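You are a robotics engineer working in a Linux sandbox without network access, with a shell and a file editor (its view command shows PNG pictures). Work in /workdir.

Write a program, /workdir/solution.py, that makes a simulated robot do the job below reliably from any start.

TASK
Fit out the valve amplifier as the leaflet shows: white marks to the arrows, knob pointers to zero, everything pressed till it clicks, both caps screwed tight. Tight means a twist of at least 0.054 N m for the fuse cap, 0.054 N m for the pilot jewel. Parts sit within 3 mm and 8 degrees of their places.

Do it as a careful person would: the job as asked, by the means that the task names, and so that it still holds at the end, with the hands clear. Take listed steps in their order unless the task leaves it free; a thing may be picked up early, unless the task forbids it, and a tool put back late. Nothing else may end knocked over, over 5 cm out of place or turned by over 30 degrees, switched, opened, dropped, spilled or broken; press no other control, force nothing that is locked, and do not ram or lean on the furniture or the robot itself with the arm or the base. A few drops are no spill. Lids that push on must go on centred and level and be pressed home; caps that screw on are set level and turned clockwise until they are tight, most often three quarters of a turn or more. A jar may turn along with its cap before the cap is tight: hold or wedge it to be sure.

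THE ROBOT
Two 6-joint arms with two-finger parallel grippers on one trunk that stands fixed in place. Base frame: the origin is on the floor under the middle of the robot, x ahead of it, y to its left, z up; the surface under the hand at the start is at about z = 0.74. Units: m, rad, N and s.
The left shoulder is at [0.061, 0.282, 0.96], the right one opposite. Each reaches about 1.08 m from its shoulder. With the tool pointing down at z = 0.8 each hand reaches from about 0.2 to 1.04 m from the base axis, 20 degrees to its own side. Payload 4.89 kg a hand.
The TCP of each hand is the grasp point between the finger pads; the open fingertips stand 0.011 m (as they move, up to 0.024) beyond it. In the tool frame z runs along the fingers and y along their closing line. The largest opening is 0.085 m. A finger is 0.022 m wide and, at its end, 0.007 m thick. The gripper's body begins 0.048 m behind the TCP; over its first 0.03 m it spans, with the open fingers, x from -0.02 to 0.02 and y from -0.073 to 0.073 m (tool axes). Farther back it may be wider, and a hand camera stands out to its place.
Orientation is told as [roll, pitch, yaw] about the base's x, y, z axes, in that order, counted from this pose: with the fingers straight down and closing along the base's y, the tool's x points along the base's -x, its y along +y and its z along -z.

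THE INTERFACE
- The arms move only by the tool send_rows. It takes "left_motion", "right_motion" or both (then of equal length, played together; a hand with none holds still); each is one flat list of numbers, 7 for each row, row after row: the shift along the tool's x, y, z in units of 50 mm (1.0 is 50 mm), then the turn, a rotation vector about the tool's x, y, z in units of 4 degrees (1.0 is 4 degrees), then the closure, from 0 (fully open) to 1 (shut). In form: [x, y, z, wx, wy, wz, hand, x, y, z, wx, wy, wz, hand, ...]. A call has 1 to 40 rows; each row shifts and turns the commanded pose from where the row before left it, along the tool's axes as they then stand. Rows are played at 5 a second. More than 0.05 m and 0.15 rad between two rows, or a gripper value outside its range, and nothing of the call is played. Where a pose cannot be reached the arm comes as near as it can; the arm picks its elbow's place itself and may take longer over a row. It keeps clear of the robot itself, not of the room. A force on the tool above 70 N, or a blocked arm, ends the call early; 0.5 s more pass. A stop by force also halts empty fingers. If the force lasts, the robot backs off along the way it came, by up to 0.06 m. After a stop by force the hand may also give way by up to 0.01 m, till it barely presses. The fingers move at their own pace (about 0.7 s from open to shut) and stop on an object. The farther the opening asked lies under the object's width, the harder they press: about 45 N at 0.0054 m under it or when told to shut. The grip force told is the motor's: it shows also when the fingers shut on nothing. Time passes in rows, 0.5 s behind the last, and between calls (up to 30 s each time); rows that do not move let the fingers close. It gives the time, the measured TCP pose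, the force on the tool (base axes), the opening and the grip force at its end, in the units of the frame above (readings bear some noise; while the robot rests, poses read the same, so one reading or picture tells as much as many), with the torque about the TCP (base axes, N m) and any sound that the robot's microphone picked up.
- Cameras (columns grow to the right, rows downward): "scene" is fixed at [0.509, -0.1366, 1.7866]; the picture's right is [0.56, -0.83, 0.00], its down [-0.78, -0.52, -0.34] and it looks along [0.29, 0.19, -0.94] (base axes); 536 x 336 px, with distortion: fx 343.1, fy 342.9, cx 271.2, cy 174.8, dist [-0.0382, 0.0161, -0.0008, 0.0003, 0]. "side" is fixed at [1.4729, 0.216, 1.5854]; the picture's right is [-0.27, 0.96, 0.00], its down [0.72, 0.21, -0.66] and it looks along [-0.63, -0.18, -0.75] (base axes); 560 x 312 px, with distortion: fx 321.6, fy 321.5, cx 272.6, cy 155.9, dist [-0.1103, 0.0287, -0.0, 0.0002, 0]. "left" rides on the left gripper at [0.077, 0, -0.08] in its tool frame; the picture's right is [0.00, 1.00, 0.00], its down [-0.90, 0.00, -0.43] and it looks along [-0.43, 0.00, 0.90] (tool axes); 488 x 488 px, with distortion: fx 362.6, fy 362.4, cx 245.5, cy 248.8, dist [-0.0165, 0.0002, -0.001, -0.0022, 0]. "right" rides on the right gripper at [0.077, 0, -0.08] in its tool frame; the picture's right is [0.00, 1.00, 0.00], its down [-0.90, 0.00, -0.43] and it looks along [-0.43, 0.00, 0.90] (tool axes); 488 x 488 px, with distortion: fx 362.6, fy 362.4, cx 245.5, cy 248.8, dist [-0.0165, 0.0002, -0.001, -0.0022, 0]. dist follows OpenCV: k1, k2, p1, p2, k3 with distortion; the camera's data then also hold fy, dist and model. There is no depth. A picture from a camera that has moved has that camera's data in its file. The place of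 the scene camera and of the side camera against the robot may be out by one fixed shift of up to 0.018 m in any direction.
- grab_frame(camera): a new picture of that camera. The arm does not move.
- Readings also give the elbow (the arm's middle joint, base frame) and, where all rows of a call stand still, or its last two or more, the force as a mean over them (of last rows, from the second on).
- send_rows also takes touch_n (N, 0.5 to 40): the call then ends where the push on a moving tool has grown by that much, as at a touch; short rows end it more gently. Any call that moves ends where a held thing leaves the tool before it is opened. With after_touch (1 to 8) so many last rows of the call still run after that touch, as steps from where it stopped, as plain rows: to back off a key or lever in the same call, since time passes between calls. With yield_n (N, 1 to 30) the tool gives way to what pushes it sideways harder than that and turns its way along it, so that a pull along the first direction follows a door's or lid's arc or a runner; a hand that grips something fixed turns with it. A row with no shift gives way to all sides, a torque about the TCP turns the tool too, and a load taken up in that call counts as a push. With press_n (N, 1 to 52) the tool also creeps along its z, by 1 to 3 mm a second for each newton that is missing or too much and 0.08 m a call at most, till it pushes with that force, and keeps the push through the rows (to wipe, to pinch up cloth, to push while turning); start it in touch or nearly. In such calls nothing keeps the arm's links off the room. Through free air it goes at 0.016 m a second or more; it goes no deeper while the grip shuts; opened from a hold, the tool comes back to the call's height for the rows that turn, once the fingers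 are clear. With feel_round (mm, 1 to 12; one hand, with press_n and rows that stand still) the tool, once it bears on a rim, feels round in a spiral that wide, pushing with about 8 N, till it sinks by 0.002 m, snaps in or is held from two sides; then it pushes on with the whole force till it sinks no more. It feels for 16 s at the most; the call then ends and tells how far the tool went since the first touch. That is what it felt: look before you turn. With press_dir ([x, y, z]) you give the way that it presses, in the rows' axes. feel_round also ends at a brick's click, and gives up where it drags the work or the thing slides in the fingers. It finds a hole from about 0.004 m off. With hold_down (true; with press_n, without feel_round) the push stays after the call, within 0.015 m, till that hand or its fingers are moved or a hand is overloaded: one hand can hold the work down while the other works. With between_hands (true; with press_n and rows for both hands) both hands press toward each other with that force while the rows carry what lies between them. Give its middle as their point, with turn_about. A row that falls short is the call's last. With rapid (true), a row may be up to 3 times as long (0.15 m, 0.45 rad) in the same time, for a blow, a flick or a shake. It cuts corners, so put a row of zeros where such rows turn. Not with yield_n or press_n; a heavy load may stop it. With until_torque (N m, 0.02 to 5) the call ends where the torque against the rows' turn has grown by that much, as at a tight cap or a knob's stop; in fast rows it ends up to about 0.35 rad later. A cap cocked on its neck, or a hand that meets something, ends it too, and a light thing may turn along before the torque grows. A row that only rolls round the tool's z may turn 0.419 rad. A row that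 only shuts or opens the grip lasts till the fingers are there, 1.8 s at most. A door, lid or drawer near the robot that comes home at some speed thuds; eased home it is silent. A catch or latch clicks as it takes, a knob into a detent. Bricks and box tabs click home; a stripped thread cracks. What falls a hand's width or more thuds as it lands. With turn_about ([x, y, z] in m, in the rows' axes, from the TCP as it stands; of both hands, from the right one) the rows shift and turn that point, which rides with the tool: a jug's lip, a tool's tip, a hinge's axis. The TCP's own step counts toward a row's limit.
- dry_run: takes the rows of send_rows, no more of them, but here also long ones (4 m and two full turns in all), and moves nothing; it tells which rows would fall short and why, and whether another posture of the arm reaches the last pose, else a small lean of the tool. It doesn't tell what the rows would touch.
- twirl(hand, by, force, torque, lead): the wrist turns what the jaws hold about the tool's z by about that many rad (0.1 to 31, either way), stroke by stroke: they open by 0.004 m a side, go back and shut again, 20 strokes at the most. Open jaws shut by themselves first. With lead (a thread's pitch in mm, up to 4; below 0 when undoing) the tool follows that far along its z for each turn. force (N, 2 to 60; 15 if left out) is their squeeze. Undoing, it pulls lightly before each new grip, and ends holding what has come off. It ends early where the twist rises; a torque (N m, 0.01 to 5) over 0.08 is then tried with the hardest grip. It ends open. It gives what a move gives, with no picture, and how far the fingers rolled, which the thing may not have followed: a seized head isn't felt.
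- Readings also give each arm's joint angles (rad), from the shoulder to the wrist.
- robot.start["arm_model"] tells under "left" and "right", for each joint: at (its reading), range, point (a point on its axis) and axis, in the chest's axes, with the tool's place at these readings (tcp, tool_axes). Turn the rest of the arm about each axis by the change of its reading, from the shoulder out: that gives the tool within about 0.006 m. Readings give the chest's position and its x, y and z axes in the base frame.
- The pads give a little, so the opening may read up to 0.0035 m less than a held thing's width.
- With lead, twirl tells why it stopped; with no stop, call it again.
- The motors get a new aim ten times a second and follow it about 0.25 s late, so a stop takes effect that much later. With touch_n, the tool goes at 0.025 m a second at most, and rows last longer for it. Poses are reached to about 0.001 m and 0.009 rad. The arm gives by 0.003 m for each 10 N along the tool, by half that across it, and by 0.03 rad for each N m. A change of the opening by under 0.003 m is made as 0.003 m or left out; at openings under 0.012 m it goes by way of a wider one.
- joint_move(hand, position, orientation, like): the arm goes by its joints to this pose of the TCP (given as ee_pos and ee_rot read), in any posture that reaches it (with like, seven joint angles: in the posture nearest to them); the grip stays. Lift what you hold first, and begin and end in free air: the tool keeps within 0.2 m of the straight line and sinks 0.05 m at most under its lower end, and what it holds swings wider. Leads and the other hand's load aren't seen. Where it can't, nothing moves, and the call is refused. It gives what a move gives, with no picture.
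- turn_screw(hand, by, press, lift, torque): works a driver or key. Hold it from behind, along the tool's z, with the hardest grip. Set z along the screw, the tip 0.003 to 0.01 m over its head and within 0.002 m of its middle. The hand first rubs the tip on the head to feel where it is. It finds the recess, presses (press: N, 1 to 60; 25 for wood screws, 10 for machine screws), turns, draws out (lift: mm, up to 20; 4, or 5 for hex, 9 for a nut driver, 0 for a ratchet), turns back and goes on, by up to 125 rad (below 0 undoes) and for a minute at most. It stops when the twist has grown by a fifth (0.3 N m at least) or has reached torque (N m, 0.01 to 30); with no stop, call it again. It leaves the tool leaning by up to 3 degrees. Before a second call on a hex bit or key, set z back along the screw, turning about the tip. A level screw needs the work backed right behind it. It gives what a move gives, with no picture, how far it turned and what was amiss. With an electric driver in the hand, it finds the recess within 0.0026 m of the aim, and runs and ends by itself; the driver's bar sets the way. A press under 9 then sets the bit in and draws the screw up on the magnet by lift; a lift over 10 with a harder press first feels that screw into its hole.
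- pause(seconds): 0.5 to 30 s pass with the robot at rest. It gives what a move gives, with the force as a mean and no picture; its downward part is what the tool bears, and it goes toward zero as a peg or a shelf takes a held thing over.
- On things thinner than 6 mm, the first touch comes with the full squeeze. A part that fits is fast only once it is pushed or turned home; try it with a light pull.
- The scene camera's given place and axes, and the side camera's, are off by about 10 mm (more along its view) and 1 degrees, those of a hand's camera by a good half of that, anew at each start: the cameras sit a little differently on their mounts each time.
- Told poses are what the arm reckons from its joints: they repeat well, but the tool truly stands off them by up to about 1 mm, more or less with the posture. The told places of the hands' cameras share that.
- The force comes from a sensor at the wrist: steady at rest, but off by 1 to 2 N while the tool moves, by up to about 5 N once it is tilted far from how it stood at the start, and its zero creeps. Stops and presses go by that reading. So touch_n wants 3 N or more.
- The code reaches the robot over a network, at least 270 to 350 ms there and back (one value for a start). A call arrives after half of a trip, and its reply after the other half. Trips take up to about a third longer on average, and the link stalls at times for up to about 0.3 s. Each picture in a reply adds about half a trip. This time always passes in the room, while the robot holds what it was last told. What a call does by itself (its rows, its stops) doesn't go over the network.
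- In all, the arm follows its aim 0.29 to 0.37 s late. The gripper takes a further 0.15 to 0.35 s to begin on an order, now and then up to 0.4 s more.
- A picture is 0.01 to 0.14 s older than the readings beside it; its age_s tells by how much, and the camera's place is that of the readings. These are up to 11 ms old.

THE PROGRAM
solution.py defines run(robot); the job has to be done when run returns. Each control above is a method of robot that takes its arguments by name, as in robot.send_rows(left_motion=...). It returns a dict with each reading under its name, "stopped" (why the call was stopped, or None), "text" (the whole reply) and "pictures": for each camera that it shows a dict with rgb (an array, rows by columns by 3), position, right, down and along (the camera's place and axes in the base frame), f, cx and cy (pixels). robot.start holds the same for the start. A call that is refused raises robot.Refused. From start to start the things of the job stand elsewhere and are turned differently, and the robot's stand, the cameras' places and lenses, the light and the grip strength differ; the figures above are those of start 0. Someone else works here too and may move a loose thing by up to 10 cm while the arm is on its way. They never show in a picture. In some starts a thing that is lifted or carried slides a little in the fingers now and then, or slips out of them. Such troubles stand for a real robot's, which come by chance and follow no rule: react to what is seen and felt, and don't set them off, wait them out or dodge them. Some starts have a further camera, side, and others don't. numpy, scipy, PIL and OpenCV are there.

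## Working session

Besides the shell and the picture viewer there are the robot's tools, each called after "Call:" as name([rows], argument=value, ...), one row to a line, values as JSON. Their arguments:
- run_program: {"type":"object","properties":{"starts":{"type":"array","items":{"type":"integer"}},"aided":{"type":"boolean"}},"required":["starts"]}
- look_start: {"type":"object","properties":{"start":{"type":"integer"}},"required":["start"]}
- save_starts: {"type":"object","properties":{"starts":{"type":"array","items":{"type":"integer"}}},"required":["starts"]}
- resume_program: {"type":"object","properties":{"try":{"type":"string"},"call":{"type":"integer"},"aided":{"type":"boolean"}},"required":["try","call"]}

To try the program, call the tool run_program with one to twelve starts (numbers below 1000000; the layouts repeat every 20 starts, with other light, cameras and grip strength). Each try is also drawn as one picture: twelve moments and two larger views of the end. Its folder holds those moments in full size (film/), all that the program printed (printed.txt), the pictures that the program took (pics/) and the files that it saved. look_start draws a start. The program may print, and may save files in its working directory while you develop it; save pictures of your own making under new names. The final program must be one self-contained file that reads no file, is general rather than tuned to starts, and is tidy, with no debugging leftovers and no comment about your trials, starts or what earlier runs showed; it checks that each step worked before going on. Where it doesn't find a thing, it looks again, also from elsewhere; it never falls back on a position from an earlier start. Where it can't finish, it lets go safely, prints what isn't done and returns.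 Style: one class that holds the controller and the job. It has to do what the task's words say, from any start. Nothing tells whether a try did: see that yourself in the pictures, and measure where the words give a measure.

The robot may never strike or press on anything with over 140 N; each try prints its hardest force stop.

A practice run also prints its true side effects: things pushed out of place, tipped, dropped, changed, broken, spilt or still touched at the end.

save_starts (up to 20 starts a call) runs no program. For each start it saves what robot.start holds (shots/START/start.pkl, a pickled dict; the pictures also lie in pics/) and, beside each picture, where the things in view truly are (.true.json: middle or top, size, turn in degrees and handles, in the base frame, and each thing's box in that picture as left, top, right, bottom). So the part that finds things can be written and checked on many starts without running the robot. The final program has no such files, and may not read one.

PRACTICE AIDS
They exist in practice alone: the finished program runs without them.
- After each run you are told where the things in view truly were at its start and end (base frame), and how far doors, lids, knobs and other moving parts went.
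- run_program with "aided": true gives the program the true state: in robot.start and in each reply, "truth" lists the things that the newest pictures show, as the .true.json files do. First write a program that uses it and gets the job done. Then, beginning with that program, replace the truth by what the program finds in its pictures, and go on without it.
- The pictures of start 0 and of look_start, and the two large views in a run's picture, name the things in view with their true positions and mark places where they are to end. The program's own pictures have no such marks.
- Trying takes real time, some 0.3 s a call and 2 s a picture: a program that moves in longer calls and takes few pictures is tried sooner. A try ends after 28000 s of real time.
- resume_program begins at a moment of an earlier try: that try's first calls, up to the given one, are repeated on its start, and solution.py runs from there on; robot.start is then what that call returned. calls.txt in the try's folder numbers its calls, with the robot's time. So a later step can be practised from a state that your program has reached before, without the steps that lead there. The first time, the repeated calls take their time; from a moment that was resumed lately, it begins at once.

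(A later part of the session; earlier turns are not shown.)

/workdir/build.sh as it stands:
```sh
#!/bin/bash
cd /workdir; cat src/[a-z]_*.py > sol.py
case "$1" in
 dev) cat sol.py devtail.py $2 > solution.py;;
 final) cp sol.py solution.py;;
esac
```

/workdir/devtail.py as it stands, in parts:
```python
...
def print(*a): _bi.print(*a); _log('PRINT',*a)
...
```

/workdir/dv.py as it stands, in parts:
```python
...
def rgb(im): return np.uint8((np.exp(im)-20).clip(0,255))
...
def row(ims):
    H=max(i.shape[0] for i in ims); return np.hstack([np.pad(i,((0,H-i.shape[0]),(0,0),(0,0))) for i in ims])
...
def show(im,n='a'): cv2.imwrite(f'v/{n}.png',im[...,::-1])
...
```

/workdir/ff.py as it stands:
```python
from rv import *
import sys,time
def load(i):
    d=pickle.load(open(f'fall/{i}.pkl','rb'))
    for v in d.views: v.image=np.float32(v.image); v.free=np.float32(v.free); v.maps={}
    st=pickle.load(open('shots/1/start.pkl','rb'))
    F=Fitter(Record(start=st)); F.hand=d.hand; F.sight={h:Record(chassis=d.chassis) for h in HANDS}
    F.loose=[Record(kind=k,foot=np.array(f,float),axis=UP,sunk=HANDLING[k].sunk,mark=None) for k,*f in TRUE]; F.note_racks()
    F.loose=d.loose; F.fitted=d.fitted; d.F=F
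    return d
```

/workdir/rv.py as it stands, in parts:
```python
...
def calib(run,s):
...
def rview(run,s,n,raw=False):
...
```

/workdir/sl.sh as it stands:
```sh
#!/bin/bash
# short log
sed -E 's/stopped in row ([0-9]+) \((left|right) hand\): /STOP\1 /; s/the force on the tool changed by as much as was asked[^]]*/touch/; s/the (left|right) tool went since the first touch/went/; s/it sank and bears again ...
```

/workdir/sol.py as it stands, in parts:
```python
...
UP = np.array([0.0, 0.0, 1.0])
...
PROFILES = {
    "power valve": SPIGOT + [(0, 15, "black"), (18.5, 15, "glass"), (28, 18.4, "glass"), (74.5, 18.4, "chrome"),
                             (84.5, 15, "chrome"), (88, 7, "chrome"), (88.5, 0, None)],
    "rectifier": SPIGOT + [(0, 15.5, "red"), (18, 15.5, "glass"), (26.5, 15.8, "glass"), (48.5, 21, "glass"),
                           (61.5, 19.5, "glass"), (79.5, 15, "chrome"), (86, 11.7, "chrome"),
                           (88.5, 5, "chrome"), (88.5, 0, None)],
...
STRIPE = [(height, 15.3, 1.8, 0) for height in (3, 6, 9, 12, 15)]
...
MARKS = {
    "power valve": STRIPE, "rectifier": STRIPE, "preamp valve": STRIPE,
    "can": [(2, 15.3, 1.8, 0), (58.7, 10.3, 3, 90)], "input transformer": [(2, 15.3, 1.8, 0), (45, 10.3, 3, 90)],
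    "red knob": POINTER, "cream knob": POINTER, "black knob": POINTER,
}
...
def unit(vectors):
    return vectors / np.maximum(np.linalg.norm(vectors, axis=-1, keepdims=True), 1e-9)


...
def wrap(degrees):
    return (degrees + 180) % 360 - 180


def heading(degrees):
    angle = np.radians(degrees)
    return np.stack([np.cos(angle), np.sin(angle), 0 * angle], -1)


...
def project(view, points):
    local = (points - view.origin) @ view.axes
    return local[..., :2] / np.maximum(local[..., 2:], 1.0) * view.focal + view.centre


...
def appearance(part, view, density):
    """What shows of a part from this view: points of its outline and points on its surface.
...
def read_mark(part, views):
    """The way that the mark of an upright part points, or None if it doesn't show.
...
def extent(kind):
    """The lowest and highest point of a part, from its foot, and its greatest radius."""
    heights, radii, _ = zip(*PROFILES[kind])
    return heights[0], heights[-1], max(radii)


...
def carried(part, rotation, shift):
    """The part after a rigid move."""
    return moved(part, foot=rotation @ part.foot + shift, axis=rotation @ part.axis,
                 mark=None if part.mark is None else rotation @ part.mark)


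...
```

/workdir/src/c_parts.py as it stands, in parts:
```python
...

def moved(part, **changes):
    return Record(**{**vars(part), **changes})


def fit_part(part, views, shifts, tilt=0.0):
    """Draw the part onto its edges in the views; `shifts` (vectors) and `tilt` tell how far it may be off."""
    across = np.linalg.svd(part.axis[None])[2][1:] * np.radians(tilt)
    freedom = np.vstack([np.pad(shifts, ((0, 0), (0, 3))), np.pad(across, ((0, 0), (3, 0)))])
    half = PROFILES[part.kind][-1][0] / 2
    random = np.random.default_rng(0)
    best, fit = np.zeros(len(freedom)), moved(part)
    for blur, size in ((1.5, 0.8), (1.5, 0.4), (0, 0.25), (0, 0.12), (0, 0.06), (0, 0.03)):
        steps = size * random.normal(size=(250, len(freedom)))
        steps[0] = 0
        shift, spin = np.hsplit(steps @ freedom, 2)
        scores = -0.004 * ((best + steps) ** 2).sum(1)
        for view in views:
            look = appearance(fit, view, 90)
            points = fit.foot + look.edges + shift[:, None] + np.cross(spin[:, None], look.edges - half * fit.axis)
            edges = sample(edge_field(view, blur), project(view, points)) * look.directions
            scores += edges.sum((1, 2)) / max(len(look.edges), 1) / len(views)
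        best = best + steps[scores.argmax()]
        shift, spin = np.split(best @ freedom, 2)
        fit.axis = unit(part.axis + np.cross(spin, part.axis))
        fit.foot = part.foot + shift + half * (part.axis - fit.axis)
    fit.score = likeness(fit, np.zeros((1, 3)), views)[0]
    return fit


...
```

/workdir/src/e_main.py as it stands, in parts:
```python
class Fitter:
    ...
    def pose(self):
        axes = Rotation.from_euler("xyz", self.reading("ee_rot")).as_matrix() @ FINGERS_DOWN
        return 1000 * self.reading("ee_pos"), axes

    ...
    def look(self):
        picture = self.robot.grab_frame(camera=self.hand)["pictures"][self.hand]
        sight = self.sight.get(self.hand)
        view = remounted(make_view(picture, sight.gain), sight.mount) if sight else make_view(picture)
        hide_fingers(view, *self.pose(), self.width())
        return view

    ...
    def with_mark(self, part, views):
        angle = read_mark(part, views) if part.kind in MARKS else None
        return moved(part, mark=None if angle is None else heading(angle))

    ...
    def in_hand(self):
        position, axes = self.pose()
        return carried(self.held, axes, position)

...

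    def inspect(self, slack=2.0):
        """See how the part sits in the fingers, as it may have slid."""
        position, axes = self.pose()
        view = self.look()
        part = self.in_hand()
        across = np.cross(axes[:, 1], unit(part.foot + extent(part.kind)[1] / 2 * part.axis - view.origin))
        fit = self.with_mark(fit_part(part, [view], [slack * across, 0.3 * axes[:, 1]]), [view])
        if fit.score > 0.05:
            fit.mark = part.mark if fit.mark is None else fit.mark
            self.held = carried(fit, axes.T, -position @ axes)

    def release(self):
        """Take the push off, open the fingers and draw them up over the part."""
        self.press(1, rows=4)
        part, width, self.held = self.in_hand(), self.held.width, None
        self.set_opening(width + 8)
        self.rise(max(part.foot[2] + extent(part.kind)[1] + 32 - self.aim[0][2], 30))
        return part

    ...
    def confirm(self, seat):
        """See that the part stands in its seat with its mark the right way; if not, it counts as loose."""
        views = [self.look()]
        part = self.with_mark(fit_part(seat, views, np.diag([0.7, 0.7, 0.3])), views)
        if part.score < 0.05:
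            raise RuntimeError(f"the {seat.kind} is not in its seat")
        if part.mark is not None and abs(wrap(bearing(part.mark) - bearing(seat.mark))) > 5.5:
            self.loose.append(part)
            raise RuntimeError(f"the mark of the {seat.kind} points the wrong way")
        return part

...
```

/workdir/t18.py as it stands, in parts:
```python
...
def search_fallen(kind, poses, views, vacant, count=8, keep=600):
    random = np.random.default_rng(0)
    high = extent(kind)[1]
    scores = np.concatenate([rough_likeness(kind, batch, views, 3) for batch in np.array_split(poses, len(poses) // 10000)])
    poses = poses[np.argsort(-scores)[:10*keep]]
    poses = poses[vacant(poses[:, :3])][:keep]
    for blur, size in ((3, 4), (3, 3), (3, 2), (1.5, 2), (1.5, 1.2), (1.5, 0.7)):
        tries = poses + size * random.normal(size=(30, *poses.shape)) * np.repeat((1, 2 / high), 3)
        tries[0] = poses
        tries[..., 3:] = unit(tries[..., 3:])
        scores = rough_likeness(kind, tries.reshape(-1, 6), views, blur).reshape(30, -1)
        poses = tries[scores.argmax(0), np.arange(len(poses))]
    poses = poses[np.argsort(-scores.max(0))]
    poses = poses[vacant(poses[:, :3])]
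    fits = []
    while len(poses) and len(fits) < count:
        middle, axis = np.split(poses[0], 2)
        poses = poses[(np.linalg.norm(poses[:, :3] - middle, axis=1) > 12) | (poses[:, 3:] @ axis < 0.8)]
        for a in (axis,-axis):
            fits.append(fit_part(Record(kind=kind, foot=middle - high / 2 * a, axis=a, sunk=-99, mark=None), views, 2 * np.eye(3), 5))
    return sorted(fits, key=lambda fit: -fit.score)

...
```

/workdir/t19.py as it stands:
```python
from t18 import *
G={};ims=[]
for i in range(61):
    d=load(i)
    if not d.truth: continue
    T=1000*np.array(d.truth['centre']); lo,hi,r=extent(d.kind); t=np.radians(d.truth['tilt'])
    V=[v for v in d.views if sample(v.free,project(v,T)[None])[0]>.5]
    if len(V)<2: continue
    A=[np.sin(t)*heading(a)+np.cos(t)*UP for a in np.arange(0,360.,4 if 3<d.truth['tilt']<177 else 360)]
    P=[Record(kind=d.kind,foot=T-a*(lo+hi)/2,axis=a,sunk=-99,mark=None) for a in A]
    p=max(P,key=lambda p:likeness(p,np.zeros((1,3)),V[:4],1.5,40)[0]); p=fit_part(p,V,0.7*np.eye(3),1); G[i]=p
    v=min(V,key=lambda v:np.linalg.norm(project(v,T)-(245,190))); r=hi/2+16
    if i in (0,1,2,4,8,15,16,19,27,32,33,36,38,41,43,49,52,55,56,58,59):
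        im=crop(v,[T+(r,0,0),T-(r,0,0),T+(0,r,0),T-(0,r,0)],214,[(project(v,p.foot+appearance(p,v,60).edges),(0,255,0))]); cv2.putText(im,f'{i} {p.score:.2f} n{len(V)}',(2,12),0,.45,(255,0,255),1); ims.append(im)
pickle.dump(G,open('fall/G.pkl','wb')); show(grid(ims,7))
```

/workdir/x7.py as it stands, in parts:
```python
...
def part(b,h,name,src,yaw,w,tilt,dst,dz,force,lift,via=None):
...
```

```bash
cd /workdir; for s in 101 102 109 108 111; do echo "== $s"; grep -B7 -A2 -m1 'slipped' runs/016_start$s/log.txt | ./sl.sh 230; done
```

```text
== 101
CHECK <input transformer [841.3 334.8 765.6] ax[0. 0. 100.] m173.9 s0.31> 
 164 t=315 l 1 p=[841. 335. 809.4] r=[0. -19.7 -5.9] F=[1.7 0.3 -0.1] Tz=-0.02 w=34.6 
 165 t=317 l 2 p=[840.7 335.1 833.7] r=[0. -19.7 -5.9] F=[1.4 0.2 -1.3] Tz=-0.02 w=34.6 
HOVER <input transformer [837.4 -130.4 811.9] ax[0. 0. 100.] m179.9 s0.00>
 166 t=318 l 2 p=[841.2 334.7 906.3] r=[0. -19.9 -5.9] F=[1.6 0. -1.9] Tz=-0.01 w=34.6 
 167 t=320 l 11 p=[839.2 121.4 907.4] r=[0.4 -19.7 -3.3] F=[1.5 0.8 -0.6] Tz=-0.05 w=0.0 ['STOP6 the held thing left the tool']
PRINT Setback: the input transformer slipped out of the fingers.
LET_GO
 168 t=322 l 3 p=[839.1 121.4 947.6] r=[0.4 -19.7 -3.3] F=[0.9 1. -1. ] Tz=-0.07 w=0.0 
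== 102
 120 t=238 l 1 p=[840. 333.5 842.5] r=[0.1 -20.1 -5.8] F=[1.7 -0.6 0.3] Tz=0.06 w=49.6 
 121 t=240 l 1 p=[840. 334.8 844. ] r=[0.1 -20.1 -5.8] F=[1.7 -1. 0. ] Tz=0.07 w=49.6 
 122 t=242 l 4 {'tn': 6} p=[840. 334.7 808.6] r=[0.1 -20.1 -5.8] F=[1.5 -1. 0.2] Tz=0.08 w=49.3 
CHECK <input transformer [840.2 334. 765.1] ax[0. 0. 100.] m173.8 s0.32> 
 124 t=245 l 1 p=[840. 334.6 808.9] r=[0.1 -20.1 -5.8] F=[1.5 -1.2 0.2] Tz=0.08 w=34.4 
 125 t=247 l 2 p=[839.9 334.6 835.2] r=[0.1 -20.1 -5.8] F=[1.4 -1. 1.8] Tz=0.07 w=23.2 ['STOP2 the held thing left the tool']
PRINT Setback: the input transformer slipped out of the fingers.
LET_GO
 126 t=248 l 3 p=[839.4 334.4 848.2] r=[0.1 -20.1 -5.8] F=[1.5 -0.6 -0.7] Tz=0.04 w=0.0 ['STOP2 the held thing left the tool']
== 109
 151 t=276 l 4 {'tn': 6} p=[840.4 334.8 807.7] r=[0.1 -20. -5.3] F=[0.2 0.4 0.5] Tz=-0.03 w=49.5 
CHECK <input transformer [840.5 334.6 765.3] ax[0. 0. 100.] m174.4 s0.32> 
 153 t=278 l 1 p=[840.4 334.7 808.2] r=[0.1 -20. -5.3] F=[0.3 0.8 1. ] Tz=-0.03 w=34.5 
 154 t=280 l 2 p=[840.5 334.6 833.5] r=[0.1 -20. -5.3] F=[0.3 1.3 -1.2] Tz=-0.08 w=34.5 
HOVER <input transformer [836.7 -130.7 811.2] ax[0. 0. 100.] m179.9 s0.00>
 155 t=281 l 2 p=[840.3 334.4 904.9] r=[0.1 -20. -5.3] F=[0.5 0.2 -0.4] Tz=-0.03 w=0.0 ['STOP2 the held thing left the tool']
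PRINT Setback: the input transformer slipped out of the fingers.
LET_GO
 156 t=283 l 3 p=[840.2 334.4 944.6] r=[0.1 -20. -5.3] F=[0.3 0.6 -0.2] Tz=-0.06 w=0.0 
== 108
 445 t=909 r 4 {'tn': 6} p=[760.1 -366.1 779.9] r=[0. 0.1 25.3] F=[0.3 1. 0.8] Tz=0.02 w=35.7 
CHECK <red knob [760.5 -366.1 749.5] ax[0. 0. 100.] m175.5 s0.46> 
 447 t=911 r 1 p=[760.1 -366.1 780.1] r=[0. 0.1 25.3] F=[0.4 1. 0.7] Tz=0.03 w=21.5 
 448 t=912 r 2 p=[760.2 -365.8 805. ] r=[0. 0.1 25.3] F=[0.6 0.6 0.6] Tz=-0.01 w=21.5 
HOVER <red knob [769.7 58.8 800.8] ax[0. 0. 100.] m149.9 s0.00>
 449 t=914 r 2 p=[759.8 -365.8 865.2] r=[0. 0.1 25.3] F=[0.2 0.5 0.4] Tz=0.01 w=0.0 ['STOP2 the held thing left the tool']
PRINT Setback: the red knob slipped out of the fingers.
LET_GO
 450 t=916 r 3 p=[759.8 -366. 904.9] r=[0. 0.1 25.3] F=[0.6 0. 0.6] Tz=0.02 w=0.0 
== 111
 461 t=936 r 4 {'tn': 6} p=[759.5 -225. 779.2] r=[-0.1 0. 8.3] F=[0.5 0.6 0.1] Tz=0.05 w=36.0 
CHECK <cream knob [759. -225.6 748.7] ax[0. 0. 100.] m157.8 s0.36> 
 463 t=939 r 1 p=[759.6 -225. 779.3] r=[-0.1 0. 8.3] F=[0.5 0.7 0.2] Tz=0.05 w=21.5 
 464 t=940 r 2 p=[759.5 -224.9 804. ] r=[-0.1 0. 8.3] F=[0.4 0.6 -0.3] Tz=0.03 w=21.5 
HOVER <cream knob [768.5 -0.8 799.7] ax[0. 0. 100.] m150.0 s0.00>
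 465 t=942 r 2 p=[758.9 -224.6 865.6] r=[-0.1 0. 8.3] F=[0.5 0.4 -0.3] Tz=0.02 w=0.0 ['STOP2 the held thing left the tool']
PRINT Setback: the cream knob slipped out of the fingers.
LET_GO
 466 t=943 r 3 p=[759. -224.9 905.9] r=[-0.1 0. 8.3] F=[0.4 0.6 -0.4] Tz=0.04 w=0.0 
```

```bash
cd /workdir; for s in 101 109 111; do echo "== $s"; awk -v a="rectifier" -v n=1 '/^FIT/{if(index($0,a))c++; on=(index($0,a)&&c==n)} on' runs/016_start$s/log.txt | ./sl.sh 170 | sed -n '/HOVER/,$p' | grep -v '^ [0-9]* t=[0-9]* l [0-9] p'; done
```

```text
== 101
HOVER <rectifier [917.7 74.5 811.9] ax[0. 0. 100.] m179.9 s0.00>
INSPECT <rectifier [917.5 74.9 834. ] ax[0.1 -0.3 100. ] m167.9 s0.09> tool [30. -0. 57.] 
INSPECT <rectifier [917.9 74.9 832.3] ax[0.2 -0.2 100. ] m-177.9 s0.12> tool [30.2 0.3 57.1] 
 128 t=256 l 10 {'tn': 3} p=[918.3 74.2 888.5] r=[0.2 -27.9 -1.5] F=[2.1 0.2 -0.7] Tz=-0.01 w=40.3 ['STOP7 touch]
 129 t=262 l 8 {'pn': 22, 'fr': 3} p=[918.5 72.1 875.8] r=[-1.2 -28.2 -1.1] F=[1.2 1.3 0.9] Tz=-0.05 w=40.3 ['went: [0.0004, -0.0021, -0.0125]', 'heard: snap', 'STOP8 san
RELEASE
 130 t=263 l 4 {'pn': 1} p=[918.5 72.1 875.8] r=[-1.2 -28.2 -1.1] F=[2. 1. 1.3] Tz=-0.04 w=40.3 
CONFIRM <rectifier [917.7 74.5 811.9] ax[0. 0. 100.] m179.9 s0.00>
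PRINT Setback: the mark of the rectifier points the wrong way.
LET_GO
== 109
HOVER <rectifier [917. 74.2 811.2] ax[0. 0. 100.] m179.9 s0.00>
INSPECT <rectifier [918.1 74.8 833.9] ax[-0.5 0.1 100. ] m172.8 s0.09> tool [28.7 0.4 57.3] 
INSPECT <rectifier [917.5 74.2 832.4] ax[-0.3 0.3 100. ] m179.9 s0.12> tool [28.5 0.8 57.1] 
 119 t=222 l 10 {'tn': 3} p=[915.8 73.6 887.4] r=[0.2 -27.9 -4. ] F=[0. 0.8 1.4] Tz=-0.08 w=40.8 ['STOP6 touch]
 120 t=228 l 8 {'pn': 22, 'fr': 3} p=[916.7 71.5 875.2] r=[-0.9 -28. -3.5] F=[-1. 1.4 1.2] Tz=-0.07 w=40.8 ['went: [0.0009, -0.002, -0.0123]', 'heard: snap', 'STOP8 sank'
RELEASE
 121 t=230 l 4 {'pn': 1} p=[916.7 71.5 875.2] r=[-0.9 -28. -3.5] F=[0.1 1.2 2.2] Tz=-0.05 w=40.8 
CONFIRM <rectifier [917. 74.2 811.2] ax[0. 0. 100.] m179.9 s0.00>
PRINT Setback: the mark of the rectifier points the wrong way.
LET_GO
== 111
HOVER <rectifier [918.2 75.1 809.8] ax[0. 0. 100.] m-180.0 s0.00>
INSPECT <rectifier [918.2 74.8 830.7] ax[-0.4 -0.4 100. ] m-168.3 s0.12> tool [31.5 -0.4 58.1] 
INSPECT <rectifier [918.6 74.9 830.4] ax[-0.2 0.1 100. ] m177.9 s0.13> tool [31.3 -0.7 58. ] 
 120 t=227 l 10 {'tn': 3} p=[919.2 75.2 888.2] r=[0.2 -28. -19.4] F=[1.9 -1.6 1. ] Tz=0.06 w=40.9 ['STOP6 touch]
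 121 t=231 l 8 {'pn': 22, 'fr': 3} p=[919.6 75.6 875.8] r=[1.6 -27.7 -20. ] F=[1.1 -1.7 1.3] Tz=0.09 w=40.9 ['went: [0.0005, 0.0006, -0.0125]', 'heard: snap', 'STOP8 sank
RELEASE
 122 t=233 l 4 {'pn': 1} p=[919.7 75.8 875.9] r=[1.4 -27.7 -19.9] F=[1.1 -2. 2.4] Tz=0.02 w=40.9 
CONFIRM <rectifier [918.2 75.1 809.8] ax[0. 0. 100.] m-180.0 s0.00>
CONFIRMED <rectifier [918.8 75.5 809.5] ax[0. 0. 100.] m177.2 s0.34> [0.6 0.4 -0.3] 
```

```bash
cd /workdir; cat rv.py dv.py | head -60; grep -h '^INSPECT <rectifier' runs/016_*/log.txt | cut -c1-110; awk -v a="rectifier" -v n=1 '/^FIT/{if(index($0,a))c++; on=(index($0,a)&&c==n)} on' runs/016_start101/log.txt | sed -n '/HOVER/,$p' | cut -c1-90 | head -12
```

```text
# views from rec.pkl of dev runs
from dv import *
@functools.lru_cache(1)
def rec(run,s): return pickle.load(open(f'runs/{run}_start{s}/rec.pkl','rb'))
def sights(run,s):
    import re
    out=[]
    for l in open(f'runs/{run}_start{s}/log.txt'):
        m=re.match(r'\s+\[([-\d\., ]+)\] \[([-\d\. ]+)\] \[([-\d\. ]+)\]',l)
        if m: out.append(Record(chassis=np.array(m[1].split(','),float),mount=np.array(m[2].split(),float),gain=np.array(m[3].split(),float)))
    return out
@functools.lru_cache(40)
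def calib(run,s):
    import os
    f=f'runs/{run}_start{s}/sight.pkl'
    if os.path.exists(f): return pickle.load(open(f,'rb'))
    st,R=rec(run,s); out={}
    # numbers of the looks in FIND_AMPLIFIER
    cur=None; groups=[]
    for l in open(f'runs/{run}_start{s}/log.txt'):
        if l.startswith('FIND_AMP'): cur=[]; groups.append(cur)
        elif l.startswith(('SURVEY','FIT')): cur=None
        elif cur is not None and (' look left' in l or ' look right' in l): cur.append(int(l.split()[0]))
    for g,sg in zip(groups,sights(run,s)):
        vs=[rview(run,s,n,raw=True) for n in g]; h=vs[0].hand
        ch,mount,_=calibrate(vs,sg.chassis)
        out[h]=Record(chassis=ch,mount=mount,gain=white_balance([remounted(v,mount) for v in vs],ch))
    pickle.dump(out,open(f,'wb')); return out
def rview(run,s,n,raw=False):
    st,R=rec(run,s); name,k,r=R[n-1]; h=k['camera']
    state=next(x[2] for x in R[:n][::-1]+[(0,0,st)] if h+'_ee_pos' in x[2])
    if raw: v=make_view(r['pictures'][h])
    else: sg=calib(run,s)[h]; v=remounted(make_view(r['pictures'][h],sg.gain),sg.mount)
    v.hand=h; v.truth=r.get('truth',[])
    v.tcp=1000*np.array(state[h+'_ee_pos']); v.tool=Rotation.from_euler('xyz',state[h+'_ee_rot']).as_matrix()@FINGERS_DOWN; v.width=1000*state[h+'_width']
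    hide_fingers(v,v.tcp,v.tool,v.width); return v
from sol import *
import pickle,functools
np.set_printoptions(precision=2,suppress=True,linewidth=200)
M=pickle.load(open('mounts.pkl','rb'))
@functools.lru_cache(2)
def shots(run,s): return pickle.load(open(f'runs/{run}_start{s}/shots.pkl','rb'))
def view(run,s,i):
    t,h,r=shots(run,s)[i]; v=remounted(make_view(r['pictures'][h],M[s,h][2]),M[s,h][1]); v.tag=t; v.hand=h; v.truth=r.get('truth',[])
    st=r['state']; v.tcp=1000*np.array(st[h+'_ee_pos']); v.tool=Rotation.from_euler('xyz',st[h+'_ee_rot']).as_matrix()@FINGERS_DOWN; v.width=1000*st[h+'_width']
    if 'hide_fingers' in globals(): hide_fingers(v,v.tcp,v.tool,v.width)
    return v
def rgb(im): return np.uint8((np.exp(im)-20).clip(0,255))
def elev(v,foot,h0,h1,half,ppm=6,grid=5):
    foot=np.array(foot,float); d=unit((foot-v.origin)*[1,1,0]); side=np.array([d[1],-d[0],0])
    t=(np.arange(-half*ppm,half*ppm)+0.5)/ppm; zz=h1-(np.arange((h1-h0)*ppm)+0.5)/ppm
    X=foot+t[None,:,None]*side+zz[:,None,None]*UP; im=rgb(sample(v.image,project(v,X))).copy()
    for z in range(int(np.ceil(h0/grid))*grid,h1+1,grid):
        y=int((h1-z)*ppm)
        if z%10==0: cv2.putText(im,str(z),(0,y+4),0,0.4,(255,0,255),1)
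        for k in range(-(half//grid)*grid,half+1,grid): cv2.circle(im,(int((k+half)*ppm),y),1,(255,0,255) if k else (0,255,0),-1)
    return im
def row(ims):
    H=max(i.shape[0] for i in ims); return np.hstack([np.pad(i,((0,H-i.shape[0]),(0,0),(0,0))) for i in ims])
def col(ims):
INSPECT <rectifier [916.   74.1 832.5] ax[ -0.    0.5 100. ] m-178.3 s0.28> tool [30.  -0.2 57.7] 
INSPECT <rectifier [917.5  74.9 834. ] ax[  0.1  -0.3 100. ] m167.9 s0.09> tool [30. -0. 57.] 
INSPECT <rectifier [917.9  74.9 832.3] ax[  0.2  -0.2 100. ] m-177.9 s0.12> tool [30.2  0.3 57.1] 
INSPECT <rectifier [918.2  75.3 833.2] ax[ -0.1  -0.2 100. ] m-175.6 s0.23> tool [30.3  0.8 58. ] 
INSPECT <rectifier [918.   75.4 832. ] ax[ -0.2  -0.3 100. ] m-179.4 s0.25> tool [30.9  0.8 58.4] 
INSPECT <rectifier [917.4  73.2 832.4] ax[ -0.5  -0.2 100. ] m-179.3 s0.32> tool [30.7 -0.6 57.3] 
INSPECT <rectifier [917.5  77.4 832.5] ax[ -0.   -0.2 100. ] m178.2 s0.21> tool [30.4  0.6 57.7] 
INSPECT <rectifier [916.7  75.3 832.3] ax[ -0.4  -0.  100. ] m179.9 s0.31> tool [30.6  0.2 57. ] 
INSPECT <rectifier [917.9  76.9 832.4] ax[ -0.4  -0.4 100. ] m-180.0 s0.31> tool [30.6  0.5 58.6] 
INSPECT <rectifier [915.7  72.7 832.4] ax[  0.    0.2 100. ] m-179.1 s0.31> tool [30.2 -0.8 58. ] 
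INSPECT <rectifier [918.3  75.7 831.6] ax[  0.4  -0.4 100. ] m-179.1 s0.27> tool [31.   0.4 57.8] 
INSPECT <rectifier [916.8  76.5 833.3] ax[ -0.2   0.4 100. ] m-178.0 s0.27> tool [31.6  0.7 59.1] 
INSPECT <rectifier [918.1  74.8 833.9] ax[ -0.5   0.1 100. ] m172.8 s0.09> tool [28.7  0.4 57.3] 
INSPECT <rectifier [917.5  74.2 832.4] ax[ -0.3   0.3 100. ] m179.9 s0.12> tool [28.5  0.8 57.1] 
INSPECT <rectifier [918.1  74.3 832.6] ax[ -0.   -0.2 100. ] m-179.1 s0.22> tool [30.8  0.7 57.8] 
INSPECT <rectifier [917.1  75.2 832.7] ax[  0.  -0. 100.] m178.8 s0.25> tool [30.5  0.6 58.2] 
INSPECT <rectifier [918.2  74.8 830.7] ax[ -0.4  -0.4 100. ] m-168.3 s0.12> tool [31.5 -0.4 58.1] 
INSPECT <rectifier [918.6  74.9 830.4] ax[ -0.2   0.1 100. ] m177.9 s0.13> tool [31.3 -0.7 58. ] 
HOVER <rectifier [917.7  74.5 811.9] ax[  0.   0. 100.] m179.9 s0.00>
  119 t=243 l send_3  p=[926.8 405.  957.9] r=[  0.1 -27.9   5.3] F=[ 1.5  0.3 -1.4] Tz=-0
  120 t=246 l send_8  p=[919.4  73.8 957.9] r=[  0.2 -28.4 -11.4] F=[ 1.7  0.8 -2.1] Tz=-0
  121 t=247 l send_1  p=[917.4  74.7 957.6] r=[  0.3 -27.9 -11.5] F=[ 1.9  0.8 -1.4] Tz=-0
  122 t=248 l send_2  p=[917.3  74.7 898.4] r=[  0.3 -27.9 -11.5] F=[ 1.4  0.6 -1.7] Tz=-0
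  123 look left
INSPECT <rectifier [917.5  74.9 834. ] ax[  0.1  -0.3 100. ] m167.9 s0.09> tool [30. -0. 5
  124 t=251 l send_2  p=[916.4  74.7 897.1] r=[  0.2 -27.9   0.6] F=[ 1.8 -0.1 -1. ] Tz=0.
  125 t=252 l send_1  p=[917.8  74.4 896.9] r=[  0.2 -27.9   0.5] F=[ 2.4  0.6 -1. ] Tz=-0
  126 look left
INSPECT <rectifier [917.9  74.9 832.3] ax[  0.2  -0.2 100. ] m-177.9 s0.12> tool [30.2  0.
  127 t=254 l send_1  p=[917.8  74.5 897.2] r=[  0.2 -27.9  -1.5] F=[ 1.5  0.4 -1.5] Tz=-0
```

```bash
cd /workdir; sed -n 26,60p dv.py | cut -c1-220; cat > t21.py <<'E'
from rv import *
import re
def inspects(run,s,kind):
    out=[];n=None
    for l in open(f'runs/{run}_start{s}/log.txt'):
        if ' look ' in l: n=int(l.split()[0])
        m=re.match(r'INSPECT <([a-z ]+) \[(.*?)\] ax\[(.*?)\] m(\S+) s(\S+)>',l)
        if m and m[1]==kind: out.append((n,Record(kind=kind,foot=np.array(m[2].split(),float),axis=unit(np.array(m[3].split(),float)),sunk=-99,mark=None if m[4]=='-' else heading(float(m[4])))))
    return out
if __name__=='__main__':
  ims=[]
  for s in (100,101,109,111):
    n,p=inspects('016',s,'rectifier')[0]; v=rview('016',s,n)
    im=cv2.resize(rgb(v.image)[150:470,110:380],None,fx=1.4,fy=1.4,interpolation=cv2.INTER_CUBIC)
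    for u in project(v,p.foot+appearance(p,v,60).edges): cv2.circle(im,tuple(np.int32((u-(110,150))*1.4)),1,(0,255,0),-1)
    ims.append(im)
  show(row(ims))
E
python3 t21.py
```

```text
def grid(ims,n): return col([row(ims[i:i+n]) for i in range(0,len(ims),n)])
def show(im,n='a'): cv2.imwrite(f'v/{n}.png',im[...,::-1])
def crop(v,pts,size=240,marks=(),pad=8):
    uv=project(v,np.array(pts,float)).reshape(-1,2); c=(uv.min(0)+uv.max(0))/2; half=(uv.max(0)-uv.min(0)).max()/2+pad
    k=size/2/half; t=-(np.arange(size)+0.5-size/2)/k
    px=np.stack(np.broadcast_arrays(c[0]+t[None],c[1]+t[:,None]),-1)
    im=rgb(cv2.remap(v.image,np.float32(px),None,cv2.INTER_CUBIC)).copy()
    im[sample(v.free,px)<0.5]//=np.uint8([1,2,2])
    for m,colr in marks:
        for p in np.reshape(m,(-1,2)):
            q=size/2-0.5-(p-c)*k; cv2.circle(im,tuple(np.int32(q*8)),8,colr,-1,cv2.LINE_AA,3)
    return im
TRUE=[('power valve',925,265,764.5),('power valve',925,335,764.5),('rectifier',925,405,764.5),('input transformer',840,335,764.5),('can',840,265,764.5),('can',840,405,764.5),
('preamp valve',925,-225,764.5),('preamp valve',925,-295,764.5),('preamp valve',925,-365,764.5),('shield',840,-225,748.5),('shield',840,-295,748.5),('shield',840,-365,748.5),
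('bulb',758,265,748.5),('fuse',758,335,748.5),('jewel',690,300,748.5),('fuse cap',690,370,748.5),('red knob',760,-365,748.5),('cream knob',760,-225,748.5),('cream knob',690,-260,748.5),('black knob',760,-295,748.5)]
```

View /workdir/v/a.png

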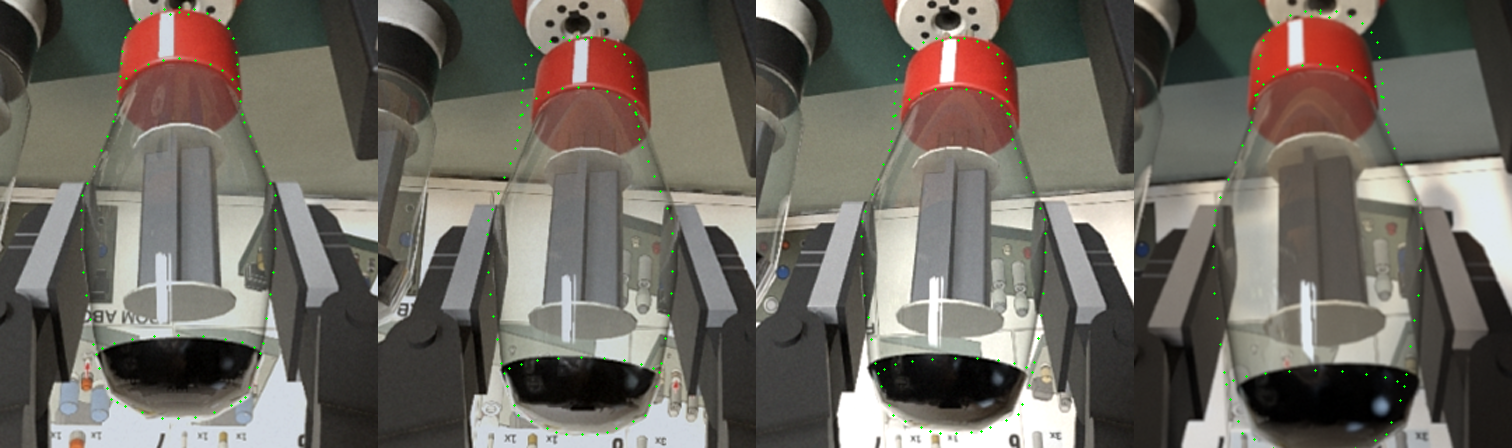

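```bash
cd /workdir; python3 - <<'E'
p='src/c_parts.py'; s=open(p).read()
old=s[s.index('def fit_part('):s.index('    half = PROFILES[part.kind][-1][0] / 2')]
new='''def fit_part(part, views, shifts, tilts=np.zeros((0, 3))):
    """Draw the part onto its edges in the views; the vectors `shifts` and `tilts` tell how far it may be off."""
    freedom = np.vstack([np.pad(shifts, ((0, 0), (0, 3))), np.pad(np.radians(tilts), ((0, 0), (3, 0)))])
'''
s=s.replace(old,new)
s=s.replace('''def moved(part, **changes):''','''def crosswise(axis):
    """Two unit vectors at right angles to the axis and to each other."""
    return np.linalg.svd(axis[None])[2][1:]


def moved(part, **changes):''')
open(p,'w').write(s)
E
./build.sh; sed -i 's/views, 2 \* np.eye(3), 5)/views, 2 * np.eye(3), 5*crosswise(a))/' t18.py; sed -i 's/0.7\*np.eye(3),1)/0.7*np.eye(3),crosswise(p.axis))/' t19.py
cat > t22.py <<'E'
from rv import *
import re,glob,sys
# in-hand and seated cases with truth
C=[]
for d in sorted(glob.glob('runs/01[456]_start*')):
    run,s=re.match(r'runs/(\d+)_start(\d+)',d).groups(); s=int(s); n=None; held=None; seat=None
    try: L=list(open(d+'/log.txt')); calib(run,s)
    except Exception as e: print(d,e); continue
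    first=False
    for l in L:
        if ' look ' in l: n=int(l.split()[0])
        if l.startswith('HOVER'): first=True
        m=re.match(r'(INSPECT|CONFIRM) <([a-z ]+) \[(.*?)\] ax\[(.*?)\] m(\S+) s(\S+)>',l)
        if not m or m[2] not in MARKS: continue
        p=Record(kind=m[2],foot=np.array(m[3].split(),float),axis=unit(np.array(m[4].split(),float)),sunk=-99 if m[1]=='INSPECT' else 0,mark=None if m[5]=='-' else heading(float(m[5])))
        if m[1]=='INSPECT' and not first: continue
        first=False
        if run=='016' and p.kind not in('rectifier','preamp valve'): continue
        k=n if m[1]=='INSPECT' else n
        if m[1]=='CONFIRM':
            k=next(int(x.split()[0]) for x in L[L.index(l):] if ' look ' in x)
        v=rview(run,s,k); lo,hi,_=extent(p.kind); c=p.foot+p.axis*(lo+hi)/2
        t=min(v.truth,key=lambda t:np.linalg.norm(np.array(t['centre'])*1000-c),default=None)
        if t and np.linalg.norm(np.array(t['centre'])*1000-c)>8: t=None
        v.truth=None; v.image=np.float16(v.image); v.free=np.uint8(v.free)
        if 'knob' in p.kind and len(C)%3: continue
        C.append((m[1],run,s,k,p,v,t))
pickle.dump(C,open('held.pkl','wb')); print(len(C))
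E
python3 t22.py; ls -la held.pkl
```

```text
259
-rw-r--r-- 1 agent agent 431982867 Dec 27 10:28 held.pkl
```

```bash
cd /workdir; cat > t23.py <<'E'
from rv import *
import collections
C=pickle.load(open('held.pkl','rb')); R=collections.defaultdict(list)
for what,run,s,k,p,v,t in C:
    V=[Record(**{**vars(v),'image':np.float32(v.image),'free':np.float32(v.free),'maps':{}})]
    sight=unit(p.foot+extent(p.kind)[1]/2*p.axis-v.origin); y=v.tool[:,1]; across=np.cross(y,sight); side=unit(np.cross(y,p.axis))
    if what=='INSPECT':
        F=[fit_part(p,V,[1*across,.3*y]),fit_part(p,V,[across,1*y],[1.5*side]),fit_part(p,V,[2*across,1.5*y,2*sight],[3*side,3*y])]
    else: F=[fit_part(p,V,np.diag([.7,.7,.3])),fit_part(p,V,np.diag([.7,.7,.3]),[1*side]),fit_part(p,V,np.diag([.7,.7,.3]),1*crosswise(UP))]
    M=[read_mark(f,V) for f in F]
    if t and None not in M:
        T=t['yaw']+(240 if 'knob' in p.kind else 270); R[what,p.kind.split()[-1] if 'knob' in p.kind else p.kind].append([wrap(m-T) for m in M]+[F[1].score/F[0].score,F[2].score/F[0].score])
    if run=='016' and (F[2].score>1.3*F[0].score or what=='CONFIRM' and s in(100,101,109,111) and p.kind=='rectifier') or t and F[2].score>1.4*F[0].score: print(what,run,s,p.kind,np.array([f.score for f in F]),np.array(M,float),F[1].axis[:2]*57,F[2].axis[:2]*57,F[2].foot-p.foot,t and (t['yaw'],t['tilt']))
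for k,r in sorted(R.items()):
    r=np.array(r); print(k,len(r),'rms',np.sqrt((r[:,:3]**2).mean(0)),'max',abs(r[:,:3]).max(0),'ratio',np.median(r[:,3:],0),r[:,3:].max(0))
E
python3 t23.py
```

```text
INSPECT 014 0 power valve [0.25 0.26 0.35] [179.4  179.12 179.96] [-0.14  0.61] [-1.81  0.32] [ 0.71 -0.02 -0.74] (-90.0, 0)
INSPECT 015 10 power valve [0.13 0.27 0.34] [179.59 177.72 179.63] [0.05 1.07] [-1.81  0.16] [ 1.31  0.07 -0.73] (-91.0, 0)
INSPECT 015 4 power valve [0.2 0.2 0.3] [178.51 178.1  178.35] [-0.   0.2] [-0.01  0.41] [ 1.61  0.13 -0.56] (-91.0, 0)
INSPECT 015 8 can [0.19 0.19 0.32] [-179.91 -179.88 -179.68] [-0.   -0.19] [ 2.55 -1.25] [-2.15  0.11  0.94] (-91.0, 0)
CONFIRM 016 100 rectifier [0.27 0.27 0.27] [-178.76  179.26  178.24] [0.09 0.43] [-0.35  0.72] [ 0.72 -0.58 -0.07] None
INSPECT 016 101 rectifier [0.09 0.25 0.29] [ 167.97  178.93 -176.93] [-0.47 -2.79] [-0.03 -3.48] [ 1.55  4.39 -0.73] None
CONFIRM 016 101 rectifier [0.31 0.3  0.36] [-172.24 -172.58 -171.43] [0.   0.09] [-0.68 -0.21] [ 0.37 -0.34  0.  ] None
CONFIRM 016 101 rectifier [0.31 0.3  0.36] [-172.24 -172.58 -171.43] [0.   0.09] [-0.68 -0.21] [ 0.37 -0.34  0.  ] None
INSPECT 016 109 rectifier [0.15 0.29 0.27] [ 174.78 -176.97 -176.88] [-0.89 -3.11] [ 0.33 -3.44] [ 0.76  3.17 -1.4 ] None
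CONFIRM 016 109 rectifier [0.24 0.23 0.31] [-173.83 -174.25 -173.07] [0.01 0.12] [-1.11 -0.14] [ 0.74 -0.63 -0.05] None
CONFIRM 016 109 rectifier [0.24 0.23 0.31] [-173.83 -174.25 -173.07] [0.01 0.12] [-1.11 -0.14] [ 0.74 -0.63 -0.05] None
INSPECT 016 111 rectifier [0.12 0.23 0.31] [-169.22 -176.8  -175.95] [0.33 3.01] [-1.49  3.22] [ 1.23 -2.7  -0.17] None
CONFIRM 016 111 rectifier [0.34 0.31 0.33] [177.13 177.97 177.25] [-0.07 -0.19] [-0.43  0.08] [ 0.79  0.38 -0.22] None
('CONFIRM', 'can') 19 rms [0.9  0.53 0.56] max [2.67 1.26 1.14] ratio [0.99 0.99] [1.35 1.3 ]
('CONFIRM', 'input transformer') 6 rms [0.33 0.49 0.5 ] max [0.6  1.04 1.11] ratio [1. 1.] [1. 1.]
('CONFIRM', 'power valve') 17 rms [0.68 0.76 0.71] max [1.11 1.61 1.32] ratio [1. 1.] [1.14 1.14]
('CONFIRM', 'preamp valve') 26 rms [0.97 0.88 0.77] max [1.95 1.84 1.64] ratio [1.01 1.02] [1.17 1.13]
('CONFIRM', 'rectifier') 10 rms [0.86 0.68 0.5 ] max [1.97 1.02 0.78] ratio [1.01 1.03] [1.04 1.26]
('INSPECT', 'can') 21 rms [1.26 1.57 1.35] max [2.63 2.84 2.96] ratio [1.   1.06] [1.05 1.67]
('INSPECT', 'input transformer') 6 rms [1.57 2.06 2.03] max [2.47 2.89 2.73] ratio [1.01 1.03] [1.04 1.16]
('INSPECT', 'knob') 1 rms [0.1  0.14 0.15] max [0.1  0.14 0.15] ratio [1.   1.03] [1.   1.03]
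('INSPECT', 'power valve') 19 rms [0.56 0.98 1.19] max [1.08 1.69 3.  ] ratio [1.02 1.09] [2.08 2.62]
('INSPECT', 'preamp valve') 29 rms [0.92 0.98 1.4 ] max [2.24 2.62 2.97] ratio [1.   1.07] [1.12 1.31]
('INSPECT', 'rectifier') 10 rms [0.81 1.03 1.08] max [1.94 2.37 2.16] ratio [1.   1.02] [1.02 1.21]
```

```bash
cd /workdir; python3 - <<'E'
p='src/e_main.py'; s=open(p).read()
old=s[s.index('    def inspect(self'):s.index('    def release(self)')]
new='''    def inspect(self):
        """See how the part sits in the fingers, as it may have slid or tilted."""
        position, axes = self.pose()
        views = [self.look()]
        part = self.in_hand()
        sight = unit(part.foot + extent(part.kind)[1] / 2 * part.axis - views[0].origin)
        across = np.cross(axes[:, 1], sight)
        slid = fit_part(part, views, [2 * across, 0.3 * axes[:, 1]])
        tilted = fit_part(part, views, [2 * across, 1.5 * axes[:, 1], 1.5 * sight], 3 * crosswise(part.axis))
        fit = self.with_mark(tilted if part.kind in STRIPED and tilted.score > 1.3 * slid.score else slid, views)
        if fit.score > 0.05:
            fit.mark = part.mark if fit.mark is None else fit.mark
            self.held = carried(fit, axes.T, -position @ axes)

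'''
s=s.replace(old,new.replace('part.kind in STRIPED and ','MARKS.get(part.kind) is STRIPE and '))
s=s.replace("fit_part(seat, views, np.diag([0.7, 0.7, 0.3])), views)","fit_part(seat, views, np.diag([0.7, 0.7, 0.3]), crosswise(UP)), views)").replace("> 5.5:","> 4.5:")
open(p,'w').write(s)
E
./build.sh; python3 t19.py
```

```text
(no output)
```

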